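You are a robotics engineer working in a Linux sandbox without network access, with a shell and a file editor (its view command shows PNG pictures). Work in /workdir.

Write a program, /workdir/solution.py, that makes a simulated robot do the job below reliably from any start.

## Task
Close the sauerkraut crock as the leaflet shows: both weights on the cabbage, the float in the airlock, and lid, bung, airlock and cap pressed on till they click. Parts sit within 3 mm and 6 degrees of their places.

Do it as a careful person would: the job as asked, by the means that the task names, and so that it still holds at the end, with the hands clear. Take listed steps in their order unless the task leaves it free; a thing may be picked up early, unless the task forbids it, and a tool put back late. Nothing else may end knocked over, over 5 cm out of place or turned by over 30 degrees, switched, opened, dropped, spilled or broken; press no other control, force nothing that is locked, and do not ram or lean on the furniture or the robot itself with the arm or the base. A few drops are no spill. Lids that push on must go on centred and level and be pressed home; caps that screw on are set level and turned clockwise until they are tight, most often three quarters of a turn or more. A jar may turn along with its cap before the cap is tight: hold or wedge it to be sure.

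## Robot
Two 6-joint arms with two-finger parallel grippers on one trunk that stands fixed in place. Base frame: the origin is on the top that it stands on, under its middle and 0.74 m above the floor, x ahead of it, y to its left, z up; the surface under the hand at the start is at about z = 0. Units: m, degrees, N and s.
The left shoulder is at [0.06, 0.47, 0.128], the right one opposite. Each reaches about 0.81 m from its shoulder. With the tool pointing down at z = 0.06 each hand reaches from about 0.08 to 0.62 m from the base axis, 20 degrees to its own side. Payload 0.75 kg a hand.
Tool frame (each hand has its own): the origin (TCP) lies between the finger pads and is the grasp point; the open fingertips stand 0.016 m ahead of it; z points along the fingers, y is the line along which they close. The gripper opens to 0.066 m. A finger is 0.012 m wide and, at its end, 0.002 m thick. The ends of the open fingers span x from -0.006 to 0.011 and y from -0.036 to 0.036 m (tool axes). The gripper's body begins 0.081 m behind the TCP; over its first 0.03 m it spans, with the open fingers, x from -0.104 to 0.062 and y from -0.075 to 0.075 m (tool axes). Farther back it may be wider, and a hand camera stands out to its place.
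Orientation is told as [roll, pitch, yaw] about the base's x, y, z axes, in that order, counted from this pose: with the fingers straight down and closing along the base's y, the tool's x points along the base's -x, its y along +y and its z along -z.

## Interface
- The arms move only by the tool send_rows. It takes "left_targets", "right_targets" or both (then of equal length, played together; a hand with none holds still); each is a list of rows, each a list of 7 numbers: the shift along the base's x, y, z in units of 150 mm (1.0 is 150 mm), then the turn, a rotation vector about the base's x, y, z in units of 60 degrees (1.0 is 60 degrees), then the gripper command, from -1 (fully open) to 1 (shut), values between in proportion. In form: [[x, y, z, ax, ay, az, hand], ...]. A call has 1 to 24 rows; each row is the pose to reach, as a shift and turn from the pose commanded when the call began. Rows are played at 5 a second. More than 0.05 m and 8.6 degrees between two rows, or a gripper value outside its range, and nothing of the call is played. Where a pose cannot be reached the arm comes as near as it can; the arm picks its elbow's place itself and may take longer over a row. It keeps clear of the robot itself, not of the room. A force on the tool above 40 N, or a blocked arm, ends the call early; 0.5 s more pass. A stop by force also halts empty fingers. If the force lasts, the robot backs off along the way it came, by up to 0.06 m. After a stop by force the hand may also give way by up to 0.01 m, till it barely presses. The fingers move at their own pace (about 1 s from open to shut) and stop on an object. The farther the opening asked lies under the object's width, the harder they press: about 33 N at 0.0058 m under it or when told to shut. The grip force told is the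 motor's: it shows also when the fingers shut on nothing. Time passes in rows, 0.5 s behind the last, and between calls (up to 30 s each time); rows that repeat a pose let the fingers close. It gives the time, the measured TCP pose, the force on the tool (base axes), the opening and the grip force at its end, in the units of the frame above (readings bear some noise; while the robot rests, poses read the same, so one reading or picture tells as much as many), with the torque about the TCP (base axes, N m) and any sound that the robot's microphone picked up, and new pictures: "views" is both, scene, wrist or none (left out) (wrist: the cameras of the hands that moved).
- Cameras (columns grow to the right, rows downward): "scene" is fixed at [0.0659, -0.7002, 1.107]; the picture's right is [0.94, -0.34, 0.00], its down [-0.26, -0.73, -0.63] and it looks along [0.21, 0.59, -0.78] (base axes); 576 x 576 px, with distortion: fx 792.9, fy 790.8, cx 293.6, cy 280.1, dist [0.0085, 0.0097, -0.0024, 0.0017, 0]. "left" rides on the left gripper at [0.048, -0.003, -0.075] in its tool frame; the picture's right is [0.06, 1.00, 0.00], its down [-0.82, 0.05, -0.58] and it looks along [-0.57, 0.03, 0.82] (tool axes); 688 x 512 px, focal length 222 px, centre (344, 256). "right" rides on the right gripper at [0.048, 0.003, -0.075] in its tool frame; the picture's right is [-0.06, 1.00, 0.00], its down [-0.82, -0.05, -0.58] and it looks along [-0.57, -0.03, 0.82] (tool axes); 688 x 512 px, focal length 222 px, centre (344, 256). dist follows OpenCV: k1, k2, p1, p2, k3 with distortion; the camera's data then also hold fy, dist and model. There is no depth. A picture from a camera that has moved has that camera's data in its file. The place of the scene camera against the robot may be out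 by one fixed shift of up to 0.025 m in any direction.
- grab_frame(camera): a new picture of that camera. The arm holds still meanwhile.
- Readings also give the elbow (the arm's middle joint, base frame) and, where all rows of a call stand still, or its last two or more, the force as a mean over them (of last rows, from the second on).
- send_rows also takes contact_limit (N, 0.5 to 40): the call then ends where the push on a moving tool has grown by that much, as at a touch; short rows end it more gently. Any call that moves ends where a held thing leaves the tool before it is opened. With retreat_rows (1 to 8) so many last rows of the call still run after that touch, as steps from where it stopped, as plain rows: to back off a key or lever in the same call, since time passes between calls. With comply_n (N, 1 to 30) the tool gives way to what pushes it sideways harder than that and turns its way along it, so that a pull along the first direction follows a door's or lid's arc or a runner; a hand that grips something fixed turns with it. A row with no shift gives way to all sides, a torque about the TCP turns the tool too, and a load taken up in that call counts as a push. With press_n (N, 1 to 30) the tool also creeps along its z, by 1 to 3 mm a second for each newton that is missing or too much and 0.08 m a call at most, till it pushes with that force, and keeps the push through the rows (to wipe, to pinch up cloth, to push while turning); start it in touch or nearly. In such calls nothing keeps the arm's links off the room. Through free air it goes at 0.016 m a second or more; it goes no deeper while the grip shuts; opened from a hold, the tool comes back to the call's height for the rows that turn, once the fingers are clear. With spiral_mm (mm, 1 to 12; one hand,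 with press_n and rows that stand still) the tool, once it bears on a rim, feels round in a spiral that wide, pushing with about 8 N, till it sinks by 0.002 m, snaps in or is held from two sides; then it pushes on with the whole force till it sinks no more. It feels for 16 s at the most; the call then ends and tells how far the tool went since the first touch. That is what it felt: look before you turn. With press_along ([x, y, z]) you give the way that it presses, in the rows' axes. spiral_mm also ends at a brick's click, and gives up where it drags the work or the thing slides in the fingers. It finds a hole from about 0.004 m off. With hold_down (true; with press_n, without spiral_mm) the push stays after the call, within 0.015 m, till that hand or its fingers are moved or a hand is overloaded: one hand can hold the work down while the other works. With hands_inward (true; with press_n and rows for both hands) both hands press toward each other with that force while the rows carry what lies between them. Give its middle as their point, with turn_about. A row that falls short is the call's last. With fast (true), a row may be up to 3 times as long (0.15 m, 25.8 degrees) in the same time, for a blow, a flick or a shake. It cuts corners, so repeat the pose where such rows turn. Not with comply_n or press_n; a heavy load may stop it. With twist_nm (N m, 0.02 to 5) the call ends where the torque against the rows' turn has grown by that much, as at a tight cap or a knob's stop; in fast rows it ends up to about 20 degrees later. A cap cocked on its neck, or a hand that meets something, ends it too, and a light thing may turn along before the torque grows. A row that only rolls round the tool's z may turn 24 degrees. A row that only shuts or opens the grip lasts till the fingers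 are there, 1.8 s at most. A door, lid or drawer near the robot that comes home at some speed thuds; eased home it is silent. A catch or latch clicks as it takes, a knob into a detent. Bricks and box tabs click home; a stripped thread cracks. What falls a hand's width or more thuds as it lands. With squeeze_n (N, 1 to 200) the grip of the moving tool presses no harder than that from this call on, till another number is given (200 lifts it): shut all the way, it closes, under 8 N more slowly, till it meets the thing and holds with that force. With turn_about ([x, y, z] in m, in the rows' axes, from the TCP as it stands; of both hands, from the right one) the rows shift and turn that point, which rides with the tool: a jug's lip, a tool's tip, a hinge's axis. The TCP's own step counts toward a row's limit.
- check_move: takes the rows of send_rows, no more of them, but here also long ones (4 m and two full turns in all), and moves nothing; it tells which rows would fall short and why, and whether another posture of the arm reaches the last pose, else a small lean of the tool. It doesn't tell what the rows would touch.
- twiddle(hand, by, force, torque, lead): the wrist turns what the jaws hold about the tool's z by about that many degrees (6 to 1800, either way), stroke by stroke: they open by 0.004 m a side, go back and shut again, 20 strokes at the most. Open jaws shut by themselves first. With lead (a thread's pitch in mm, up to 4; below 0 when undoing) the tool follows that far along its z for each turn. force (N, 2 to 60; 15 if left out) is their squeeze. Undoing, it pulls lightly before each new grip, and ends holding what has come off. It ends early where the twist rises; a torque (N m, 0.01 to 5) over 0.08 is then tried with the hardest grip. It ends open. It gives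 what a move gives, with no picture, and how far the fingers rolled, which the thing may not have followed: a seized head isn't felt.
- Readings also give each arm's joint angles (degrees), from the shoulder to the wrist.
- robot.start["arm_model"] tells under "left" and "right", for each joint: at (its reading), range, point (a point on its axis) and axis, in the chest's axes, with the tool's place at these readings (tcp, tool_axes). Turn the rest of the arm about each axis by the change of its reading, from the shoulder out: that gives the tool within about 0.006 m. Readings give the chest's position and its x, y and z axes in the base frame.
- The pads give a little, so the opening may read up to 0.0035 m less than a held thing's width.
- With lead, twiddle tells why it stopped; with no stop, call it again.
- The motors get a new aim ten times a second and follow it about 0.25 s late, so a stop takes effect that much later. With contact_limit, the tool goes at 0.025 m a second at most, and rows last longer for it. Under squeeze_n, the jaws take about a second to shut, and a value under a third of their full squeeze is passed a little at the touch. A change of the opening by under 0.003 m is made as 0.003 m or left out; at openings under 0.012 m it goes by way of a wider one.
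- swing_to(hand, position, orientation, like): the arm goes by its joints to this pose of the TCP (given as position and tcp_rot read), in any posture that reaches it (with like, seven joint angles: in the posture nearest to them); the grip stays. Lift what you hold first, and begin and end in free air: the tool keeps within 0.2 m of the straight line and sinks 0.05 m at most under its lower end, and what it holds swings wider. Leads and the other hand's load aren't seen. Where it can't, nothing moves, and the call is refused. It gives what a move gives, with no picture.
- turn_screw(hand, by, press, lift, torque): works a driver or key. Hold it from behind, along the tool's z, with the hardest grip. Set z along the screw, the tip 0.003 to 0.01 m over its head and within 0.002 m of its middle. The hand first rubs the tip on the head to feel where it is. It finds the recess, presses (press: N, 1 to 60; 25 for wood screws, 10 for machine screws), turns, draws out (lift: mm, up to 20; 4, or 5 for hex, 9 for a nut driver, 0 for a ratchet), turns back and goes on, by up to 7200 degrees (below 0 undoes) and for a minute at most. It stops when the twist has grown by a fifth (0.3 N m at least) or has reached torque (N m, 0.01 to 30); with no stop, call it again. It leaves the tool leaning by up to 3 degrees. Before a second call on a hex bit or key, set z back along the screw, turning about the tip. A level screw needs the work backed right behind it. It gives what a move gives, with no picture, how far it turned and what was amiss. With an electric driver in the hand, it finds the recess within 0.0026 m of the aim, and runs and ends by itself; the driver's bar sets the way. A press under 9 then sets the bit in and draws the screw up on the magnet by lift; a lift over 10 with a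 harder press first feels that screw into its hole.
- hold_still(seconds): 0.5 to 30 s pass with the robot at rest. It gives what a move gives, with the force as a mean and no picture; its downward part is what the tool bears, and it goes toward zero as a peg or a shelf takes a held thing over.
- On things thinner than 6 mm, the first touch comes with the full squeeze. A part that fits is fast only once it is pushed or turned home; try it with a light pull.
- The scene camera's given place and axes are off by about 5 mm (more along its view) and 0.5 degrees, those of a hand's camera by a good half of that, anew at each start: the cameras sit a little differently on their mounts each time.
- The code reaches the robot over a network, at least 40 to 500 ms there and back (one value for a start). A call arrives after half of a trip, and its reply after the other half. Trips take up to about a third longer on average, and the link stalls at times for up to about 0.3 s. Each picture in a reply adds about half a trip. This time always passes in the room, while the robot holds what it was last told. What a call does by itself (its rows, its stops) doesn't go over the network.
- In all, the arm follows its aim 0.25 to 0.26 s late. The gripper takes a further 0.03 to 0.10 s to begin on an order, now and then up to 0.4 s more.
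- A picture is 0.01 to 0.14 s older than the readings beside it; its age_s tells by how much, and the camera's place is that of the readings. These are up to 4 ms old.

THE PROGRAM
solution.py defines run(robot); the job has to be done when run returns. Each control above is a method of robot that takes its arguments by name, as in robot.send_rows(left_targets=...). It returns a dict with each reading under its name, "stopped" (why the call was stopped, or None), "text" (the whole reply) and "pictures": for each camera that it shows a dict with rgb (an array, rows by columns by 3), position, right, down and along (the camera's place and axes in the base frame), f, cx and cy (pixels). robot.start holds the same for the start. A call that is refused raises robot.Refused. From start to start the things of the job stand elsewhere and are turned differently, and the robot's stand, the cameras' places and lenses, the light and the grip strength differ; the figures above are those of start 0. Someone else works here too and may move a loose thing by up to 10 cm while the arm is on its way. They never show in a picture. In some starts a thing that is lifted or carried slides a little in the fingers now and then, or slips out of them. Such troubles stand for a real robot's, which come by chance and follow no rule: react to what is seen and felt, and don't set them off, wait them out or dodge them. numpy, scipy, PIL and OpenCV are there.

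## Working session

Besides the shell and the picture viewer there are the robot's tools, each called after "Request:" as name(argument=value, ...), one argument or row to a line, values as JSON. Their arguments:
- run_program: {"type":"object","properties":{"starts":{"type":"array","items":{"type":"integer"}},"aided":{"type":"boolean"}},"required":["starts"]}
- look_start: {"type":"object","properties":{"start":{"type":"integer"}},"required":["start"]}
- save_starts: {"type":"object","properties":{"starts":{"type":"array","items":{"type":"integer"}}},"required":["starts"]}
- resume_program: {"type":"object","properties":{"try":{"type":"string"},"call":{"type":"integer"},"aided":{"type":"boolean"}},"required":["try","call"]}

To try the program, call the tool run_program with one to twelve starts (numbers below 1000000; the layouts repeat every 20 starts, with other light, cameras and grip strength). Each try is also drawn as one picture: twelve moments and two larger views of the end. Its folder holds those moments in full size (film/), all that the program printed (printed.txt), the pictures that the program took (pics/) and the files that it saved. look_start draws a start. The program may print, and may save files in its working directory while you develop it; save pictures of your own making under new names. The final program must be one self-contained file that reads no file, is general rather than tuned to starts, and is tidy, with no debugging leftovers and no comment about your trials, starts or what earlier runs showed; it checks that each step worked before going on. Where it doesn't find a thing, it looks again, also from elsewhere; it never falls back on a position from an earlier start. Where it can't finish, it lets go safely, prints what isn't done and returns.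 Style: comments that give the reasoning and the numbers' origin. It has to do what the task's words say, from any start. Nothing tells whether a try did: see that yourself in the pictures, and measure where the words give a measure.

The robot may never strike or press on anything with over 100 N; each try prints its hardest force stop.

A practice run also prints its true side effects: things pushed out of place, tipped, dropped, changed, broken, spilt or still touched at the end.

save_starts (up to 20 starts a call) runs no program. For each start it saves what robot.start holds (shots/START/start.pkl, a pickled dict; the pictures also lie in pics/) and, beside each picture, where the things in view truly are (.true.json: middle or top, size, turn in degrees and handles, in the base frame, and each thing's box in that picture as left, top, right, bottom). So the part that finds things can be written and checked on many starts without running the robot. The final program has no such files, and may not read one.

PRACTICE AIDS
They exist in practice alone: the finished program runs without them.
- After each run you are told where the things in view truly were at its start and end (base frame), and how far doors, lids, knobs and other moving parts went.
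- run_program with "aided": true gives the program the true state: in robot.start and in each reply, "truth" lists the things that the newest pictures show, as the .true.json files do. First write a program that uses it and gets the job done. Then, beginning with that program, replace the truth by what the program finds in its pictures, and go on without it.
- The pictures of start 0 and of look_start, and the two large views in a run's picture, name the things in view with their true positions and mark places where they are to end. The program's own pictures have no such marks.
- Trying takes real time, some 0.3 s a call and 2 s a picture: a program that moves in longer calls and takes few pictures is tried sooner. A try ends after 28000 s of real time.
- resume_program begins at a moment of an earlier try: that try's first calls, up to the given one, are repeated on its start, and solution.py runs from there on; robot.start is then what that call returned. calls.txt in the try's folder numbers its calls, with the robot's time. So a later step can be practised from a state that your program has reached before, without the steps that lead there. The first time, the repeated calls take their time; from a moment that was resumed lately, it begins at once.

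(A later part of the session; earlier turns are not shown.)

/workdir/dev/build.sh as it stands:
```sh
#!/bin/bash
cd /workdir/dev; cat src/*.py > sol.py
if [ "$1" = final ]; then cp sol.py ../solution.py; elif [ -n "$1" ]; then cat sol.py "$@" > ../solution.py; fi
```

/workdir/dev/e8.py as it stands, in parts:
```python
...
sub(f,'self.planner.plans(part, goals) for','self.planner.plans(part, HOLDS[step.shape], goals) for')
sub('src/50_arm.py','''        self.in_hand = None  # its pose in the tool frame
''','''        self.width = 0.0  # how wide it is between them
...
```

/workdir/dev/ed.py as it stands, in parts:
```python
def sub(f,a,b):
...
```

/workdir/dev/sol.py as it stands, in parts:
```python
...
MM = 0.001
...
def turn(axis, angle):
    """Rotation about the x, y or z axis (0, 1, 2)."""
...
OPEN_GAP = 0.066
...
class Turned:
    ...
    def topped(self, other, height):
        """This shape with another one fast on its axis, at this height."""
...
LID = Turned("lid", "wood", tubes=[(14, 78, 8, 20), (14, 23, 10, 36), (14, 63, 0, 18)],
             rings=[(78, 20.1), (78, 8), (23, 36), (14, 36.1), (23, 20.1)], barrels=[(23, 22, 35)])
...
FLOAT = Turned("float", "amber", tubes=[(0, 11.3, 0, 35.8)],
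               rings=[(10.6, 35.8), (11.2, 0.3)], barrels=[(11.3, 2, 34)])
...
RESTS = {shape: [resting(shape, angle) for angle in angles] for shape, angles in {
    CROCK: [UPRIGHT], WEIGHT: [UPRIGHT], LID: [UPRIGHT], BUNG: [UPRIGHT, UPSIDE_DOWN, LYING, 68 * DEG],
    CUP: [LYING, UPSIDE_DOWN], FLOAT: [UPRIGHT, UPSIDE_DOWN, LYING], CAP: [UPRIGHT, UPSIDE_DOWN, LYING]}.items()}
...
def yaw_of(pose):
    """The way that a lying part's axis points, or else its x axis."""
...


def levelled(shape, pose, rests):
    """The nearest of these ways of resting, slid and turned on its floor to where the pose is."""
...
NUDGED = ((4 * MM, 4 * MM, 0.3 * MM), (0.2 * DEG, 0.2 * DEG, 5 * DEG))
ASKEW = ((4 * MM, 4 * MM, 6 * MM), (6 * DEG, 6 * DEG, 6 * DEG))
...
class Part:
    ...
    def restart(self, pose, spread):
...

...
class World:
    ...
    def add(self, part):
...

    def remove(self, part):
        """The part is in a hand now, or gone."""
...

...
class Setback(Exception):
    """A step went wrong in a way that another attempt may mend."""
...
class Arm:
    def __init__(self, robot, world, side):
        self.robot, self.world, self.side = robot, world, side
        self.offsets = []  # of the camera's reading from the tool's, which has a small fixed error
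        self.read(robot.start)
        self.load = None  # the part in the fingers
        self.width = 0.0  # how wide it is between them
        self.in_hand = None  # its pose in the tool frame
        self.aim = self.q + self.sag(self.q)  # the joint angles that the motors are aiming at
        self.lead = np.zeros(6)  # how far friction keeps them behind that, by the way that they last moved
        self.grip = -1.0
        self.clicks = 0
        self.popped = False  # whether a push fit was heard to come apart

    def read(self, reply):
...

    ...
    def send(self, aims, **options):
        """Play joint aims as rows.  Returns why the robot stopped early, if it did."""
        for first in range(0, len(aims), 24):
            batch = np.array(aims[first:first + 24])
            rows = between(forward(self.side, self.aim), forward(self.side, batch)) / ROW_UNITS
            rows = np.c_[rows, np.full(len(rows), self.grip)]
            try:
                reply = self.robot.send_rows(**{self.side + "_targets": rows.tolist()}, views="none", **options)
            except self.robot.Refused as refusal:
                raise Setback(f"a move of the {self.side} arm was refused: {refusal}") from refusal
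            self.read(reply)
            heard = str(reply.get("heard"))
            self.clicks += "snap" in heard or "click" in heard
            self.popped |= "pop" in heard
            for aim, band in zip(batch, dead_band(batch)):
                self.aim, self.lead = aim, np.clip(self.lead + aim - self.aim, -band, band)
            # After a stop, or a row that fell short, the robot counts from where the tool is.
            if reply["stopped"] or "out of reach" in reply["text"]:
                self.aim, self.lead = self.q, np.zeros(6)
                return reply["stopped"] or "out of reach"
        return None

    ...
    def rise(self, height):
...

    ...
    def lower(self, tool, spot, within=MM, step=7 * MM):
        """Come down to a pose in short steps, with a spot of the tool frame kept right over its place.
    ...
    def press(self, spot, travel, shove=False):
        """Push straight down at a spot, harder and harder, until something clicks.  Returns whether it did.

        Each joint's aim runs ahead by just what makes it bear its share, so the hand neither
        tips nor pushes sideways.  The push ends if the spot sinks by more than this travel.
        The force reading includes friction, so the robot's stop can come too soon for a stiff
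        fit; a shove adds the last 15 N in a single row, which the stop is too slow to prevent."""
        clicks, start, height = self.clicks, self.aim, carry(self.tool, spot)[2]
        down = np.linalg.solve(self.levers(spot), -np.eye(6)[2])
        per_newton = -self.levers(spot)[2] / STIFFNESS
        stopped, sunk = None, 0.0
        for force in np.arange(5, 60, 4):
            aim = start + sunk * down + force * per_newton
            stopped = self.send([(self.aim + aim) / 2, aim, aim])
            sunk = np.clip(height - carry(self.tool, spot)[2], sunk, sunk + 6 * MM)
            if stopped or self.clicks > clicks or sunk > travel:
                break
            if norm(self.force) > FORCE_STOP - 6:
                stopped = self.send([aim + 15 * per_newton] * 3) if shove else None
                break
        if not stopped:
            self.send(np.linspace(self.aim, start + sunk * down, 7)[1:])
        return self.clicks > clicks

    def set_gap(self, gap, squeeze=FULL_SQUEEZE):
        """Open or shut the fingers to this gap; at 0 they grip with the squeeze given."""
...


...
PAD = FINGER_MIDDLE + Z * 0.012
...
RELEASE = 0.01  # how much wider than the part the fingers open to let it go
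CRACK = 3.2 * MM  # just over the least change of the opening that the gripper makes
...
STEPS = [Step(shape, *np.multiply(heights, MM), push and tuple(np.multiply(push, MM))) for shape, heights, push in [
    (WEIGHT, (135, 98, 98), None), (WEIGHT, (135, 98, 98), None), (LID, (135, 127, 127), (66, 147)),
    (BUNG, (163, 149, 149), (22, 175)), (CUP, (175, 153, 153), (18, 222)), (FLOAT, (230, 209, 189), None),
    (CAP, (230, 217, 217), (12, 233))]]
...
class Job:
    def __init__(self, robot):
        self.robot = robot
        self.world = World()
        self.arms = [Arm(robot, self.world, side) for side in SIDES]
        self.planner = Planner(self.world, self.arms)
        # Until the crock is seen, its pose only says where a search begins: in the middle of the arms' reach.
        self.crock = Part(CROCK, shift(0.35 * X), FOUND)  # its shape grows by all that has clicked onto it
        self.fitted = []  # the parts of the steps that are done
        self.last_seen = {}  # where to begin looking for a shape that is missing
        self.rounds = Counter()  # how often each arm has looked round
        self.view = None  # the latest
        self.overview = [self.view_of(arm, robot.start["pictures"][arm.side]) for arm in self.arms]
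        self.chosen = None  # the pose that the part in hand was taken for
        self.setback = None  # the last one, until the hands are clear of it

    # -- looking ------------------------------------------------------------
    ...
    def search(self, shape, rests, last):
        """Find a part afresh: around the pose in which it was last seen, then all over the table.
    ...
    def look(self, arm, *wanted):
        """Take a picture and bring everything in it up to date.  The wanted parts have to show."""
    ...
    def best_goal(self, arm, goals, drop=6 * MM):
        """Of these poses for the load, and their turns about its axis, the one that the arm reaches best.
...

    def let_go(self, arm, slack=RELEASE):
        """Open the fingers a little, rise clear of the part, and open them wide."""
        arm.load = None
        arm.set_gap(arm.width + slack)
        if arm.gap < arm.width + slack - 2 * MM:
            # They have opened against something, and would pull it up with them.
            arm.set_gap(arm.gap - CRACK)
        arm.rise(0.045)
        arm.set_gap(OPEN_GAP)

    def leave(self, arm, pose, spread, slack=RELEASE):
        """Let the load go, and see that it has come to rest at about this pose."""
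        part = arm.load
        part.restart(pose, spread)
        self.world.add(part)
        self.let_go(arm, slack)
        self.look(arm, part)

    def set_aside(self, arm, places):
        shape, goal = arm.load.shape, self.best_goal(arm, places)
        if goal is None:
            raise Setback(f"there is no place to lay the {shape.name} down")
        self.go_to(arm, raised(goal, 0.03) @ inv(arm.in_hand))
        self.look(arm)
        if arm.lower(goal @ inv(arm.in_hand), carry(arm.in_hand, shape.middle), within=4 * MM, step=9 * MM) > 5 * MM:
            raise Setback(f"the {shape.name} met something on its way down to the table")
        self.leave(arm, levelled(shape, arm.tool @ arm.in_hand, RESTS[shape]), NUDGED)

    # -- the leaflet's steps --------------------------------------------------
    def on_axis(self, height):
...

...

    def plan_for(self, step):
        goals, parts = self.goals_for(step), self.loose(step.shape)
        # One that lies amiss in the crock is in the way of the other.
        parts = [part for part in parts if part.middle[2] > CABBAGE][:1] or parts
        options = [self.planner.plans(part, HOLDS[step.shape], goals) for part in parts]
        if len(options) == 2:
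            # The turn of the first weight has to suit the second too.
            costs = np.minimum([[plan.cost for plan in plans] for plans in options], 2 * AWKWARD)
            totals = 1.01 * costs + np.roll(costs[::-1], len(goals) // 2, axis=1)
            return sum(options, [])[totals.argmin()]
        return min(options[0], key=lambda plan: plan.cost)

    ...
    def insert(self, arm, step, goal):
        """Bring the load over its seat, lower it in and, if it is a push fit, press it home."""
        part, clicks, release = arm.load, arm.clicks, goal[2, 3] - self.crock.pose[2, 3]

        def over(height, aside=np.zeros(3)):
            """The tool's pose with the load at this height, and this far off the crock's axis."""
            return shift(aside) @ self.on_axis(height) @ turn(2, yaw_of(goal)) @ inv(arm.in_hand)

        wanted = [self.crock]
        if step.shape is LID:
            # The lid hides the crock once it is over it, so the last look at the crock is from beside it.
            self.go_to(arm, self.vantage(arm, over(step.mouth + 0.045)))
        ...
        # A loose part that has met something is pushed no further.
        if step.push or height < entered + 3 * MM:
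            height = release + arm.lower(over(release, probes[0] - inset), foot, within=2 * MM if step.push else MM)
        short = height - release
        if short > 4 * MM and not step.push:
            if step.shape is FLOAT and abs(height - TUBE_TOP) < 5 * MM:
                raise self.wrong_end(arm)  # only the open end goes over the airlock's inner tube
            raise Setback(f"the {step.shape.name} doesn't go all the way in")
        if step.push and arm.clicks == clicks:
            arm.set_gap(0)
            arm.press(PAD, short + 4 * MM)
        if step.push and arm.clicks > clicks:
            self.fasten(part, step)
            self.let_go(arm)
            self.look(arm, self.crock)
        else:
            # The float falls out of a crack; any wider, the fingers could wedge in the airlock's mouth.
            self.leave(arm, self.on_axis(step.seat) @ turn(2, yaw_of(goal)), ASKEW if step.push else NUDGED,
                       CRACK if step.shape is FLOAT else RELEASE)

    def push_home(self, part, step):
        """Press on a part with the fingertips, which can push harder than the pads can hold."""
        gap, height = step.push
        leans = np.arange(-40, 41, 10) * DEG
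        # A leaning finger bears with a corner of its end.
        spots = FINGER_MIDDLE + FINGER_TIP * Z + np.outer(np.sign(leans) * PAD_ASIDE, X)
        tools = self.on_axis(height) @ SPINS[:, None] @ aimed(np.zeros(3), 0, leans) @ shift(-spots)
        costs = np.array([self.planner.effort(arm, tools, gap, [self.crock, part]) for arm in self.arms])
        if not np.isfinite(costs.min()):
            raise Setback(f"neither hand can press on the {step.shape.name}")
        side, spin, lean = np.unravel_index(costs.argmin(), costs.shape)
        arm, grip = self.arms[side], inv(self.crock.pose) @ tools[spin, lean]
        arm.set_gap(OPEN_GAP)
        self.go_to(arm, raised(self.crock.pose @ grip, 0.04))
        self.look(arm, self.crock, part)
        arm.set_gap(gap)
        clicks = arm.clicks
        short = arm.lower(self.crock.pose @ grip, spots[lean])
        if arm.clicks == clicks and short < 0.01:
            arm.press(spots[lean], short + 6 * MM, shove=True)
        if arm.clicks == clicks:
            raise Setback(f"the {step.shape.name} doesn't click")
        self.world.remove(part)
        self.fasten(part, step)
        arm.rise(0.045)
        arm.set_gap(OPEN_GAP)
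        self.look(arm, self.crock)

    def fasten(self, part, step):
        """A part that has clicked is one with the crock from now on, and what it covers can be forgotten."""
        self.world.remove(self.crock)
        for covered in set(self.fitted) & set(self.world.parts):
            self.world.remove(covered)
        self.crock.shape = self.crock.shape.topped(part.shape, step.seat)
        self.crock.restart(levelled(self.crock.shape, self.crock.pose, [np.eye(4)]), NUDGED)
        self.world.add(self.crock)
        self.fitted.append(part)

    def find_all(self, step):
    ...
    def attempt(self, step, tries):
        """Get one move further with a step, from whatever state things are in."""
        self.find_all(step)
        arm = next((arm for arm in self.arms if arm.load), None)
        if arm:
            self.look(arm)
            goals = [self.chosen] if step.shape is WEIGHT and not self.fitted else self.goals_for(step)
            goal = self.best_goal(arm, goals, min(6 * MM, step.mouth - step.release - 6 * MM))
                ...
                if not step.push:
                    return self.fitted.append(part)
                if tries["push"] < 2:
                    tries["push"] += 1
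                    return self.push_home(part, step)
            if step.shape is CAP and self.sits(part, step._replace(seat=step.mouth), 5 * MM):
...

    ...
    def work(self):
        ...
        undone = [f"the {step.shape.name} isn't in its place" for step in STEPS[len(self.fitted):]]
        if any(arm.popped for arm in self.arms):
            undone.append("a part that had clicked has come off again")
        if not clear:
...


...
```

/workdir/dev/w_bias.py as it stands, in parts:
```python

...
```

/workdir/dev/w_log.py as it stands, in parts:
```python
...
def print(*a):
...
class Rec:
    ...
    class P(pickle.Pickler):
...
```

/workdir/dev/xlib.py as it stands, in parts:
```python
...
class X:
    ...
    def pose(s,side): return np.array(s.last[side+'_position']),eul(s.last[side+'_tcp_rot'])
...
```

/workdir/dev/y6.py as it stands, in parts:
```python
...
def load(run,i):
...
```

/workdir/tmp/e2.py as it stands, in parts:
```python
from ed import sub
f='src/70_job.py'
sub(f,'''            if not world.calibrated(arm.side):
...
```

```bash
cd /workdir/dev; grep -B14 -A3 "heard: pop" ../runs/028_start372/detail.txt | cut -c1-170; cat > y11.py <<'E'
import glob,re,sys,numpy as np
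np.set_printoptions(precision=1,suppress=True,linewidth=200)
R={}
for f in sorted(sum([glob.glob(f'/workdir/runs/{p}*/detail.txt') for p in sys.argv[1:]],[])):
    for blk in open(f).read().split('== ')[1:]:
        if not blk.startswith(('insert','push')): continue
        k=' '.join(blk.split()[:2])
        if k[7:] in('weight','float'): continue
        L=blk.split('\n');P=[i for i,l in enumerate(L) if l.startswith('     press')];S=[i for i,l in enumerate(L) if 'heard: snap' in l]
        z=[float(re.search(r'\[(.*?)\]',L[i])[1].split()[2]) for i in P];F=[np.array(re.search(r'F\[(.*?)\]',L[i])[1].split(),float) for i in P]
        when='none' if not S else 'lower' if not P or S[0]<P[0]-1 else 'late' if S[0]>P[-1] else 'backoff' if S[0]>P[-2] else 'press'
        R.setdefault(k,[]).append((when,max([x[2] for x in F],default=0),min(z,default=0),len(S),f.split('/')[3]))
from collections import Counter
for k,r in R.items():
    print(k,len(r),dict(Counter(x[0] for x in r)),'double',sum(x[3]>1 for x in r))
    A=np.array([x[1:3] for x in r if x[0]=='press'])
    if len(A): print('   F',np.percentile(A[:,0],[10,50,75,90,100]),'sink',np.percentile(-A[:,1],[50,75,90,100]))
    print('   none:',[(round(x[1]),round(-x[2]),x[4][-3:]) for x in r if x[0] in('none','late')])
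E
python y11.py 028 029 030 031 032 033 035 036 037
```

```text
     press [-0.2 -0.5 -1.1]mm [-0.7 -0.3 -0. ]deg F[-1.2 -3.2 21.7] gap 35.7
     press [-0.1 -0.6 -1.1]mm [-0.5 -0.1  0.5]deg F[-3.9 -6.6  7.2] gap 35.7
[238] t403 look r gap 65.7 | crock err[ 2.7  1.  -0.4] tilt 0.2/0 sup 0.88
== take float left  2.7 lean 29 at [281. 240.  18.] to [294. -22. 206.]
[243] t420 look l gap 50.0 | float err[ 4.  -0.  -0.4] tilt 0.6/0 sup 0.91
[245] t422 look l gap 50.0 | float err[ 4.  -0.1 -0.3] tilt 0.6/0 sup 0.9
   lower -2.0 from [ 2.6  0.7 28.6] via [ 1.1  1.6 22.2] [ 0.9  0.4 12.9] [ 0.1 -1.1  3.7] [-0.9  0.7  0. ] [-1.   0.7 -0.3] [-0.1  0.4 -2. ] ang [-0.2 -0.4 -0. ] F[ 2.  
[255] t435 look l gap 22.0 | held float err[3.5 0.5 1.4] tilt 0.9/0 sup 0.87 slid [0. 0. 0.]mm [-0.  0.  0.]deg
== insert float at 206.1 q [-69.  18.  67.  13.  69. 149.] lean 30
[259] t449 look l gap 22.0 | crock err[ 2.6  0.9 -0.4] tilt 0.3/0 sup 1.0 | held float err[0.6 1.1 2.1] tilt 0.0/3 sup 0.96 slid [-0.2  0.1 -0.4]mm [-0. -0. -0.]deg
   lower 0.5 from [-1.   1.  33.1] via [-0.4  1.5 27.3] [-0.1 -0.1 18.5] [-0.7  0.2  8. ] [-0.3 -1.1  2.5] [-0.4 -0.7  0.5] ang [0.8 0.4 0. ] F[  4.1 -11.4   5.1]
[265] t456 look l gap 22.0 | crock err[ 2.5  0.8 -0.5] tilt 0.4/0 sup 0.97 | held float err[0.2 0.7 2.2] tilt 0.9/2 sup 0.91 slid [ 0.1  0.  -0.3]mm [-0.  0.  0.]deg
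   lower 0.2 from [-0.4 -1.1 19.3] via [ 1.4  0.4 12.7] [0.1 2.  6.1] [-0.   0.3  3.7] [-0.2 -0.4  0.2] ang [0.3 0.2 0.1] F[ 4.  -8.6  3.3]
   lower -0.9 from [-0.3 -0.4 12.2] via [-0.6 -0.4  3.1] [ 0.1 -0.   3. ] [-0.1 -0.2 -0.9] ang [ 0.6  0.2 -0.1] F[  4.  -10.8   3.8]
  [274] send_rows: None ['heard: pop']
[276] t476 look l gap 65.9 | float err[ 13.7  19.  -38.1] tilt 0.0/14 sup None
Setback: the float isn't where it was
  [289] send_rows: None ['heard: thud']
insert lid 85 {'press': 85} double 0
   F [16.  19.3 21.3 22.6 25.5] sink [1.8 2.3 2.9 4.2]
   none: []
insert bung 85 {'press': 83, 'none': 2} double 0
   F [16.3 21.5 26.1 28.2 30.3] sink [1.5 1.7 2.  3.9]
   none: [(35, 0, '414'), (39, 1, '428')]
insert airlock 87 {'press': 85, 'none': 2} double 0
   F [17.8 22.4 25.2 27.4 31.4] sink [1.5 1.8 2.  2.4]
   none: [(0, 0, '367'), (0, 0, '367')]
insert cap 83 {'press': 82, 'backoff': 1} double 0
   F [13.5 19.9 24.4 27.2 31.3] sink [ 1.5  1.7  2.  57.5]
   none: []
push bung 2 {'press': 2} double 0
   F [19.2 19.9 20.4 20.6 20.8] sink [1.1 1.2 1.2 1.2]
   none: []
```

```bash
cd /workdir/runs; for f in $(grep -lE "press \[ *-?[0-9.]+ +-?[0-9.]+ +-[1-9][0-9]\." 0[23]*/detail.txt); do echo $f; grep -E -B4 -A5 "press \[ *-?[0-9.]+ +-?[0-9.]+ +-[1-9][0-9]\." $f | cut -c1-150 | head -14; done | head -90
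```

```text
029_start398/detail.txt
     press [-0.7 -0.  -6.2]mm [-0.3 -0.2  0.1]deg F[ 1.3  1.9 21.4] gap 42.2
     press [-0.5  0.2 -7. ]mm [-0.4 -0.4  0.1]deg F[ 3.   4.5 24.7] gap 42.2
     press [-0.6 -0.  -8. ]mm [-0.5 -0.2  0. ]deg F[ 6.5  9.3 28.4] gap 42.2
  [353] send_rows: None ['heard: snap']
     press [ -1.9  -2.5 -27.6]mm [-3.   1.2  0. ]deg F[ 0.6  0.5 24.9] gap 40.5
     press [ -2.1  -5.  -57.5]mm [-5.1  2.1  0.1]deg F[ 5.   6.8 -9.7] gap 34.8
[358] t641 look r gap 65.7 | crock err[-7.7 -0.3 -0.5] tilt 0.0/0 sup 0.84
The crock is closed.
END MB 197 cpu 54 t 648.3 calls 361
```

```bash
cd /workdir/dev; cat > /tmp/e1.py <<'E'
from ed import sub
A='src/50_arm.py';F='src/70_job.py'
sub(A,'''        self.clicks = 0
        self.popped = False  # whether a push fit was heard to come apart
''','''        self.clicks = 0  # push fits heard to take, less those heard to pop apart
''')
sub(A,'''            self.clicks += "snap" in heard or "click" in heard
            self.popped |= "pop" in heard
''','''            self.clicks += ("snap" in heard or "click" in heard) - ("pop" in heard)
''')
sub(A,'''until something clicks.  Returns whether it did.''','''until something clicks.''')
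sub(A,'''            self.send(np.linspace(self.aim, start + sunk * down, 7)[1:])
        return self.clicks > clicks
''','''            self.send(np.linspace(self.aim, start + sunk * down, 7)[1:])
''')
sub(F,'''        self.setback = None  # the last one, until the hands are clear of it
''','''        self.earlier_clicks = 0  # those that aren't the present part's
        self.setback = None  # the last one, until the hands are clear of it
''')
sub(F,'''    def let_go(self, arm, slack=RELEASE):
        """Open the fingers a little, rise clear of the part, and open them wide."""
        arm.load = None
''','''    def let_go(self, arm, pose, spread, slack=RELEASE):
        """Leave the load at about this pose: open the fingers by the slack, rise clear, and open them wide."""
        self.world.add(arm.load.restarted(pose, spread))
        arm.load = None
'''.replace("self.world.add(arm.load.restarted(pose, spread))","arm.load.restart(pose, spread)\n        self.world.add(arm.load)"))
sub(F,'''    def leave(self, arm, pose, spread, slack=RELEASE):
        """Let the load go, and see that it has come to rest at about this pose."""
        part = arm.load
        part.restart(pose, spread)
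        self.world.add(part)
        self.let_go(arm, slack)
        self.look(arm, part)

''','')
sub(F,'''        shape, goal = arm.load.shape, self.best_goal(arm, places)
''','''        part, shape, goal = arm.load, arm.load.shape, self.best_goal(arm, places)
''')
sub(F,'''        self.leave(arm, levelled(shape, arm.tool @ arm.in_hand, RESTS[shape]), NUDGED)
''','''        self.let_go(arm, levelled(shape, arm.tool @ arm.in_hand, RESTS[shape]), NUDGED)
        self.look(arm, part)
''')
sub(F,'''    def plan_for(self, step):''','''    def clicks(self):
        return sum(arm.clicks for arm in self.arms)

    def clicked(self, step):
        """Whether this step's part has been heard to take, and not to pop off again."""
        return bool(step.push) and self.clicks() > self.earlier_clicks

    def plan_for(self, step):''')
sub(F,'''        part, clicks, release = arm.load, arm.clicks, goal[2, 3] - self.crock.pose[2, 3]
''','''        part, release = arm.load, goal[2, 3] - self.crock.pose[2, 3]
        self.earlier_clicks = self.clicks()
''')
sub(F,'''        if step.push and arm.clicks == clicks:
            arm.set_gap(0)
            arm.press(PAD, short + 4 * MM)
        if step.push and arm.clicks > clicks:
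            self.fasten(part, step)
            self.let_go(arm)
            self.look(arm, self.crock)
        else:
            # The float falls out of a crack; any wider, the fingers could wedge in the airlock's mouth.
            self.leave(arm, self.on_axis(step.seat) @ turn(2, yaw_of(goal)), ASKEW if step.push else NUDGED,
                       CRACK if step.shape is FLOAT else RELEASE)
''','''        seat = self.on_axis(step.seat) @ turn(2, yaw_of(goal))
        if step.push:
            if not self.clicked(step):
                arm.set_gap(0)
                arm.press(PAD, short + 4 * MM)
            # The pads may have slid down past the part's edge; only wide open are they sure to clear it.
            self.let_go(arm, seat, ASKEW, OPEN_GAP - arm.width)
        else:
            # The float falls out of a crack; any wider, the fingers could wedge in the airlock's mouth.
            self.let_go(arm, seat, NUDGED, CRACK if step.shape is FLOAT else RELEASE)
        # A fit may take, or come apart again, as the fingers leave it; so it counts only now.
        self.look(arm, self.fasten(part, step) if self.clicked(step) else part)
''')
sub(F,'''        self.look(arm, self.crock, part)
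        arm.set_gap(gap)
        clicks = arm.clicks
        short = arm.lower(self.crock.pose @ grip, spots[lean])
        if arm.clicks == clicks and short < 0.01:
            arm.press(spots[lean], short + 6 * MM, shove=True)
        if arm.clicks == clicks:
            raise Setback(f"the {step.shape.name} doesn't click")
        self.world.remove(part)
        self.fasten(part, step)
        arm.rise(0.045)
        arm.set_gap(OPEN_GAP)
        self.look(arm, self.crock)

    def fasten(self, part, step):
        """A part that has clicked is one with the crock from now on, and what it covers can be forgotten."""
        self.world.remove(self.crock)
        for covered in set(self.fitted) & set(self.world.parts):
            self.world.remove(covered)
        self.crock.shape = self.crock.shape.topped(part.shape, step.seat)
        self.crock.restart(levelled(self.crock.shape, self.crock.pose, [np.eye(4)]), NUDGED)
        self.world.add(self.crock)
        self.fitted.append(part)
''','''        # From above, the lid hides the crock.
        self.look(arm, *([part] if step.shape is LID else [self.crock, part]))
        arm.set_gap(gap)
        short = arm.lower(self.crock.pose @ grip, spots[lean])
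        if not self.clicked(step) and short < 0.01:
            arm.press(spots[lean], short + 6 * MM, shove=True)
        arm.rise(0.045)
        arm.set_gap(OPEN_GAP)
        if not self.clicked(step):
            raise Setback(f"the {step.shape.name} doesn't click")
        self.look(arm, self.fasten(part, step))

    def fasten(self, part, step):
        """Make a part that has clicked one with the crock, which is returned.  What it covers can be forgotten."""
        self.fitted.append(part)
        self.earlier_clicks = self.clicks()
        for each in [each for each in self.world.parts if each is self.crock or each in self.fitted]:
            self.world.remove(each)
        self.crock.shape = self.crock.shape.topped(part.shape, step.seat)
        self.crock.restart(levelled(self.crock.shape, self.crock.pose, [np.eye(4)]), NUDGED)
        return self.world.add(self.crock)
''')
sub(F,'''                    return self.fitted.append(part)
''','''                    return self.fitted.append(part)
                if self.clicked(step):
                    return self.fasten(part, step)
''')
sub(F,'''        if any(arm.popped for arm in self.arms):
''','''        if self.clicks() < sum(bool(step.push) for step in STEPS[:len(self.fitted)]):
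''')
E
PYTHONPATH=. python /tmp/e1.py; ./build.sh; grep -n "popped\|leave(\|arm.clicks" sol.py; awk 'length>120' sol.py; python unused.py; grep -c "heard: snap\|heard: click" ../runs/03[0-7]*/detail.txt | awk -F: '{print $2}' | sort | uniq -c;  cat ../runs/0[23]*/detail.txt | grep -o "heard: [a-z, ]*" | sort | uniq -c
```

```text
1681:        return sum(arm.clicks for arm in self.arms)
['numpy', 'run']
edges {'eye'}
      5 0
      1 2
      1 3
     67 4
      1 heard: pop
    527 heard: snap
     29 heard: thud
      6 heard: thud, thud
```

```bash
cd /workdir/dev; cat > /tmp/q.py <<'E'
import glob,pickle
from collections import Counter
C=Counter()
for f in sorted(glob.glob('/workdir/runs/0[35]*/log.pkl'))[-45:]:
    for n,kw,d in pickle.load(open(f,'rb')):
        if n=='grab_frame': C[tuple(sorted(d))]+=1;t=d['text']
        if 'heard' in d: C[n,str(d['heard'])]+=1
print(C,t[:300])
E
python /tmp/q.py; ./build.sh w_log.py w_bias.py
```

```text
Counter({('pictures', 'stopped', 'taken', 'text', 'truth'): 3544, ('send_rows', 'snap'): 162, ('send_rows', 'thud'): 15, ('send_rows', 'thud, thud'): 3, ('send_rows', 'pop'): 2}) taken
```

Request:
run_program(
  starts=[481,484,486,487,490,492,493,497],
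  aided=true,
)

```text
start 481: the program ran to its end; ended at 679 s after 386 calls; force stops 1, the hardest at 42 N; side effects: none; picture: runs/052_start481/film.png
truly, at the start (base frame, m): sauerkraut crock middle [0.27, -0.017, 0.068], turned -96.0 degrees; crock weight middle [0.158, 0.263, 0.016], turned -49.0 degrees; crock weight middle [0.381, 0.202, 0.016], turned -50.0 degrees; airlock float middle [0.467, 0.056, 0.018], turned 6.0 degrees; crock lid middle [0.255, -0.289, 0.018], turned 30.0 degrees; rubber bung middle [0.213, 0.371, 0.013], turned -44.0 degrees; airlock cup middle [0.452, -0.017, 0.019], turned -152.0 degrees; airlock cap middle [0.56, 0.063, 0.008], turned 166.0 degrees; leaflet middle [0.667, 0.36, 0.133], turned -88.0 degrees
truly, at the end (base frame, m): sauerkraut crock middle [0.27, -0.017, 0.068], turned -96.0 degrees; crock lid middle [0.27, -0.017, 0.145], turned 49.0 degrees; rubber bung middle [0.27, -0.017, 0.162], turned 156.0 degrees; airlock cup middle [0.27, -0.017, 0.192], turned -109.0 degrees; airlock cap middle [0.27, -0.017, 0.226], turned 136.0 degrees; leaflet middle [0.667, 0.36, 0.133], turned -88.0 degrees; canning jar middle [0.7, -0.52, 0.083], turned -77.0 degrees
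BIAS lid [ 1.7 -2. ] caught 1
aside airlock
The crock is closed.
END MB 199 cpu 53 t 678.7 calls 387

start 484: the program ran to its end; ended at 766 s after 425 calls; force stops 0; side effects: none; picture: runs/052_start484/film.png
truly, at the start (base frame, m): sauerkraut crock middle [0.33, 0.027, 0.068], turned 93.0 degrees; crock weight middle [0.255, 0.352, 0.016], turned -55.0 degrees; crock weight middle [0.343, 0.228, 0.016], turned -10.0 degrees; airlock float middle [0.476, 0.178, 0.018], turned 129.0 degrees; crock lid middle [0.236, -0.205, 0.018], turned -124.0 degrees; rubber bung middle [0.174, -0.002, 0.013], turned 107.0 degrees; airlock cup middle [0.434, -0.35, 0.019], turned -71.0 degrees; airlock cap middle [0.481, 0.024, 0.008], turned 81.0 degrees; leaflet middle [0.635, 0.276, 0.133], turned -91.0 degrees
truly, at the end (base frame, m): sauerkraut crock middle [0.33, 0.027, 0.068], turned 93.0 degrees; crock lid middle [0.33, 0.027, 0.145], turned -129.0 degrees; rubber bung middle [0.33, 0.027, 0.162], turned 102.0 degrees; airlock cup middle [0.33, 0.027, 0.192], turned -119.0 degrees; airlock cap middle [0.33, 0.027, 0.226], turned 49.0 degrees; canning jar middle [0.65, -0.57, 0.083], turned -77.0 degrees; leaflet middle [0.635, 0.276, 0.133], turned -91.0 degrees; mason jar middle [0.662, -0.45, 0.063], turned -88.0 degrees; mason jar middle [0.65, -0.34, 0.063], turned -99.0 degrees
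BIAS bung [2.2 1.2] caught 1
push cap
The crock is closed.
END MB 200 cpu 50 t 765.8 calls 426

start 486: the program ran to its end; ended at 733 s after 401 calls; force stops 0; side effects: none; picture: runs/052_start486/film.png
truly, at the start (base frame, m): sauerkraut crock middle [0.197, -0.115, 0.068], turned 8.0 degrees; crock weight middle [0.262, 0.123, 0.016], turned -159.0 degrees; crock weight middle [0.396, 0.298, 0.016], turned 32.0 degrees; airlock float middle [0.216, 0.296, 0.018], turned -71.0 degrees; crock lid middle [0.504, -0.1, 0.018], turned -88.0 degrees; rubber bung middle [0.41, 0.147, 0.013], turned 26.0 degrees; airlock cup middle [0.351, -0.008, 0.019], turned 129.0 degrees; airlock cap middle [0.262, -0.404, 0.008], turned 9.0 degrees; leaflet middle [0.591, 0.225, 0.133], turned -93.0 degrees
truly, at the end (base frame, m): sauerkraut crock middle [0.197, -0.115, 0.068], turned 8.0 degrees; airlock float middle [0.197, -0.115, 0.207], turned 129.0 degrees; crock lid middle [0.197, -0.115, 0.145], turned -60.0 degrees; rubber bung middle [0.197, -0.115, 0.162], turned -2.0 degrees; airlock cup middle [0.197, -0.115, 0.192], turned -115.0 degrees; airlock cap middle [0.197, -0.115, 0.226], turned 84.0 degrees; mason jar middle [0.6, -0.39, 0.063], turned -99.0 degrees; mason jar middle [0.612, -0.5, 0.063], turned -88.0 degrees; canning jar middle [0.6, -0.62, 0.083], turned -77.0 degrees; leaflet middle [0.591, 0.225, 0.133], turned -93.0 degrees
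Setback: the weight isn't where it was
push bung
push cap
The crock is closed.
END MB 206 cpu 51 t 733.1 calls 402

start 487: the program ran to its end; ended at 643 s after 391 calls; force stops 0; side effects: none; picture: runs/052_start487/film.png
truly, at the start (base frame, m): sauerkraut crock middle [0.25, -0.009, 0.068], turned 88.0 degrees; crock weight middle [0.091, 0.176, 0.016], turned 110.0 degrees; crock weight middle [0.247, 0.158, 0.016], turned -89.0 degrees; airlock float middle [0.313, 0.348, 0.018], turned 78.0 degrees; crock lid middle [0.127, -0.258, 0.018], turned 152.0 degrees; rubber bung middle [0.404, 0.103, 0.013], turned -37.0 degrees; airlock cup middle [0.49, -0.147, 0.019], turned 9.0 degrees; airlock cap middle [0.3, -0.357, 0.008], turned 121.0 degrees; leaflet middle [0.565, 0.197, 0.133], turned -86.0 degrees; mason jar middle [0.6, -0.39, 0.063], turned -99.0 degrees; mason jar middle [0.612, -0.5, 0.063], turned -88.0 degrees
truly, at the end (base frame, m): sauerkraut crock middle [0.25, -0.009, 0.068], turned 88.0 degrees; airlock float middle [0.25, -0.01, 0.207], turned 32.0 degrees; crock lid middle [0.25, -0.009, 0.145], turned 155.0 degrees; rubber bung middle [0.25, -0.009, 0.162], turned -51.0 degrees; airlock cup middle [0.25, -0.009, 0.192], turned -121.0 degrees; airlock cap middle [0.25, -0.009, 0.226], turned 171.0 degrees; mason jar middle [0.6, -0.39, 0.063], turned -99.0 degrees; mason jar middle [0.612, -0.5, 0.063], turned -88.0 degrees; canning jar middle [0.6, -0.62, 0.083], turned -77.0 degrees; leaflet middle [0.565, 0.197, 0.133], turned -86.0 degrees
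push bung
BIAS airlock [-1.9  1.8] caught 1
The crock is closed.
END MB 201 cpu 46 t 642.7 calls 392

start 490: the program ran to its end; ended at 926 s after 494 calls; force stops 0; side effects: none; picture: runs/052_start490/film.png
truly, at the start (base frame, m): sauerkraut crock middle [0.266, 0.075, 0.068], turned 145.0 degrees; crock weight middle [0.175, 0.305, 0.016], turned -144.0 degrees; crock weight middle [0.398, 0.267, 0.016], turned 142.0 degrees; airlock float middle [0.459, 0.384, 0.018], turned -153.0 degrees; crock lid middle [0.223, -0.205, 0.018], turned -164.0 degrees; rubber bung middle [0.395, 0.412, 0.013], turned 153.0 degrees; airlock cup middle [0.504, 0.038, 0.019], turned 60.0 degrees; airlock cap middle [0.474, -0.21, 0.008], turned 110.0 degrees; mason jar middle [0.65, -0.29, 0.063], turned -99.0 degrees; leaflet middle [0.615, 0.376, 0.133], turned -91.0 degrees
truly, at the end (base frame, m): sauerkraut crock middle [0.265, 0.074, 0.068], turned 145.0 degrees; airlock float middle [0.263, 0.074, 0.207], turned 158.0 degrees; crock lid middle [0.265, 0.074, 0.145], turned -155.0 degrees; rubber bung middle [0.265, 0.074, 0.162], turned 81.0 degrees; airlock cup middle [0.265, 0.074, 0.192], turned -108.0 degrees; airlock cap middle [0.265, 0.074, 0.226], turned 144.0 degrees; leaflet middle [0.615, 0.376, 0.133], turned -91.0 degrees; canning jar middle [0.65, -0.52, 0.083], turned -77.0 degrees; mason jar middle [0.662, -0.4, 0.063], turned -88.0 degrees; mason jar middle [0.65, -0.29, 0.063], turned -99.0 degrees
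BIAS lid [ 0.1 -2.7] caught 7
Setback: the bung isn't where it was
push bung
BIAS airlock [0.2 2.2] caught 1
The crock is closed.
END MB 221 cpu 51 t 925.5 calls 495

start 492: the program ran to its end; ended at 779 s after 420 calls; force stops 0; side effects: none; picture: runs/052_start492/film.png
truly, at the start (base frame, m): sauerkraut crock middle [0.292, -0.023, 0.068], turned -146.0 degrees; crock weight middle [0.33, 0.489, 0.016], turned 134.0 degrees; crock weight middle [0.334, 0.156, 0.016], turned 1.0 degrees; airlock float middle [0.277, 0.24, 0.018], turned 54.0 degrees; crock lid middle [0.359, -0.287, 0.018], turned -162.0 degrees; rubber bung middle [0.168, 0.226, 0.013], turned -88.0 degrees; airlock cup middle [0.604, -0.077, 0.019], turned 32.0 degrees; airlock cap middle [0.54, -0.238, 0.008], turned -66.0 degrees; leaflet middle [0.602, 0.244, 0.133], turned -100.0 degrees; mason jar middle [0.65, -0.29, 0.063], turned -99.0 degrees
truly, at the end (base frame, m): sauerkraut crock middle [0.291, -0.023, 0.068], turned -145.0 degrees; airlock float middle [0.291, -0.023, 0.207], turned -102.0 degrees; crock lid middle [0.291, -0.023, 0.145], turned -129.0 degrees; rubber bung middle [0.291, -0.023, 0.162], turned -87.0 degrees; airlock cup middle [0.291, -0.023, 0.192], turned -106.0 degrees; airlock cap middle [0.291, -0.023, 0.226], turned -27.0 degrees; canning jar middle [0.65, -0.52, 0.083], turned -77.0 degrees; leaflet middle [0.602, 0.244, 0.133], turned -100.0 degrees; mason jar middle [0.662, -0.4, 0.063], turned -88.0 degrees; mason jar middle [0.65, -0.29, 0.063], turned -99.0 degrees
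Setback: the weight isn't where it was
Setback: the right arm was stopped: stopped in row 5 (right hand): the held thing left the tool; the commanded
push lid
push cap
The crock is closed.
END MB 224 cpu 53 t 778.6 calls 421

start 493: the program ran to its end; ended at 625 s after 356 calls; force stops 0; side effects: none; picture: runs/052_start493/film.png
truly, at the start (base frame, m): sauerkraut crock middle [0.22, -0.06, 0.068], turned -90.0 degrees; crock weight middle [0.081, 0.132, 0.016], turned -70.0 degrees; crock weight middle [0.258, 0.114, 0.016], turned -30.0 degrees; airlock float middle [0.065, 0.306, 0.018], turned -50.0 degrees; crock lid middle [0.298, -0.463, 0.018], turned -44.0 degrees; rubber bung middle [0.211, 0.254, 0.013], turned 100.0 degrees; airlock cup middle [0.095, -0.118, 0.019], turned 83.0 degrees; airlock cap middle [0.372, -0.035, 0.008], turned -136.0 degrees; mason jar middle [0.55, -0.39, 0.063], turned -99.0 degrees; leaflet middle [0.531, 0.193, 0.133], turned -88.0 degrees; mason jar middle [0.562, -0.5, 0.063], turned -88.0 degrees
truly, at the end (base frame, m): sauerkraut crock middle [0.22, -0.06, 0.068], turned -90.0 degrees; airlock float middle [0.221, -0.059, 0.207], turned 103.0 degrees; crock lid middle [0.22, -0.06, 0.145], turned 17.0 degrees; rubber bung middle [0.22, -0.06, 0.162], turned -80.0 degrees; airlock cup middle [0.22, -0.06, 0.192], turned -120.0 degrees; airlock cap middle [0.22, -0.06, 0.226], turned -91.0 degrees; mason jar middle [0.55, -0.39, 0.063], turned -99.0 degrees; mason jar middle [0.562, -0.5, 0.063], turned -88.0 degrees; canning jar middle [0.55, -0.62, 0.083], turned -77.0 degrees; leaflet middle [0.531, 0.193, 0.133], turned -88.0 degrees
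push cap
The crock is closed.
END MB 198 cpu 43 t 624.8 calls 357

start 497: the program ran to its end; ended at 703 s after 395 calls; force stops 0; side effects: none; picture: runs/052_start497/film.png
truly, at the start (base frame, m): sauerkraut crock middle [0.478, -0.013, 0.068], turned -19.0 degrees; crock weight middle [0.178, 0.296, 0.016], turned -121.0 degrees; crock weight middle [0.225, 0.461, 0.016], turned 108.0 degrees; airlock float middle [0.277, 0.185, 0.018], turned 140.0 degrees; crock lid middle [0.206, -0.224, 0.018], turned -100.0 degrees; rubber bung middle [0.325, 0.363, 0.013], turned 177.0 degrees; airlock cup middle [0.245, -0.034, 0.019], turned 130.0 degrees; airlock cap middle [0.456, -0.19, 0.008], turned -120.0 degrees; leaflet middle [0.528, 0.406, 0.133], turned -85.0 degrees; mason jar middle [0.6, -0.29, 0.063], turned -99.0 degrees
truly, at the end (base frame, m): sauerkraut crock middle [0.478, -0.013, 0.068], turned -19.0 degrees; crock weight middle [0.494, 0.014, 0.114], turned -32.0 degrees; airlock float middle [0.478, -0.013, 0.207], turned 123.0 degrees; crock lid middle [0.477, -0.014, 0.145], turned 91.0 degrees; rubber bung middle [0.477, -0.014, 0.162], turned 23.0 degrees; airlock cup middle [0.477, -0.014, 0.192], turned -128.0 degrees; airlock cap middle [0.477, -0.014, 0.226], turned 170.0 degrees; leaflet middle [0.528, 0.406, 0.133], turned -85.0 degrees; canning jar middle [0.6, -0.52, 0.083], turned -77.0 degrees; mason jar middle [0.612, -0.4, 0.063], turned -88.0 degrees; mason jar middle [0.6, -0.29, 0.063], turned -99.0 degrees
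Setback: the left arm was stopped: stopped in row 8 (left hand): the held thing left the tool; the commanded p
BIAS bung [-2.3  1.6] caught 2
The crock is closed.
END MB 206 cpu 47 t 703.3 calls 396
```

```bash
cd /workdir/dev; ./build.sh w_log.py
```

```text
(no output)
```

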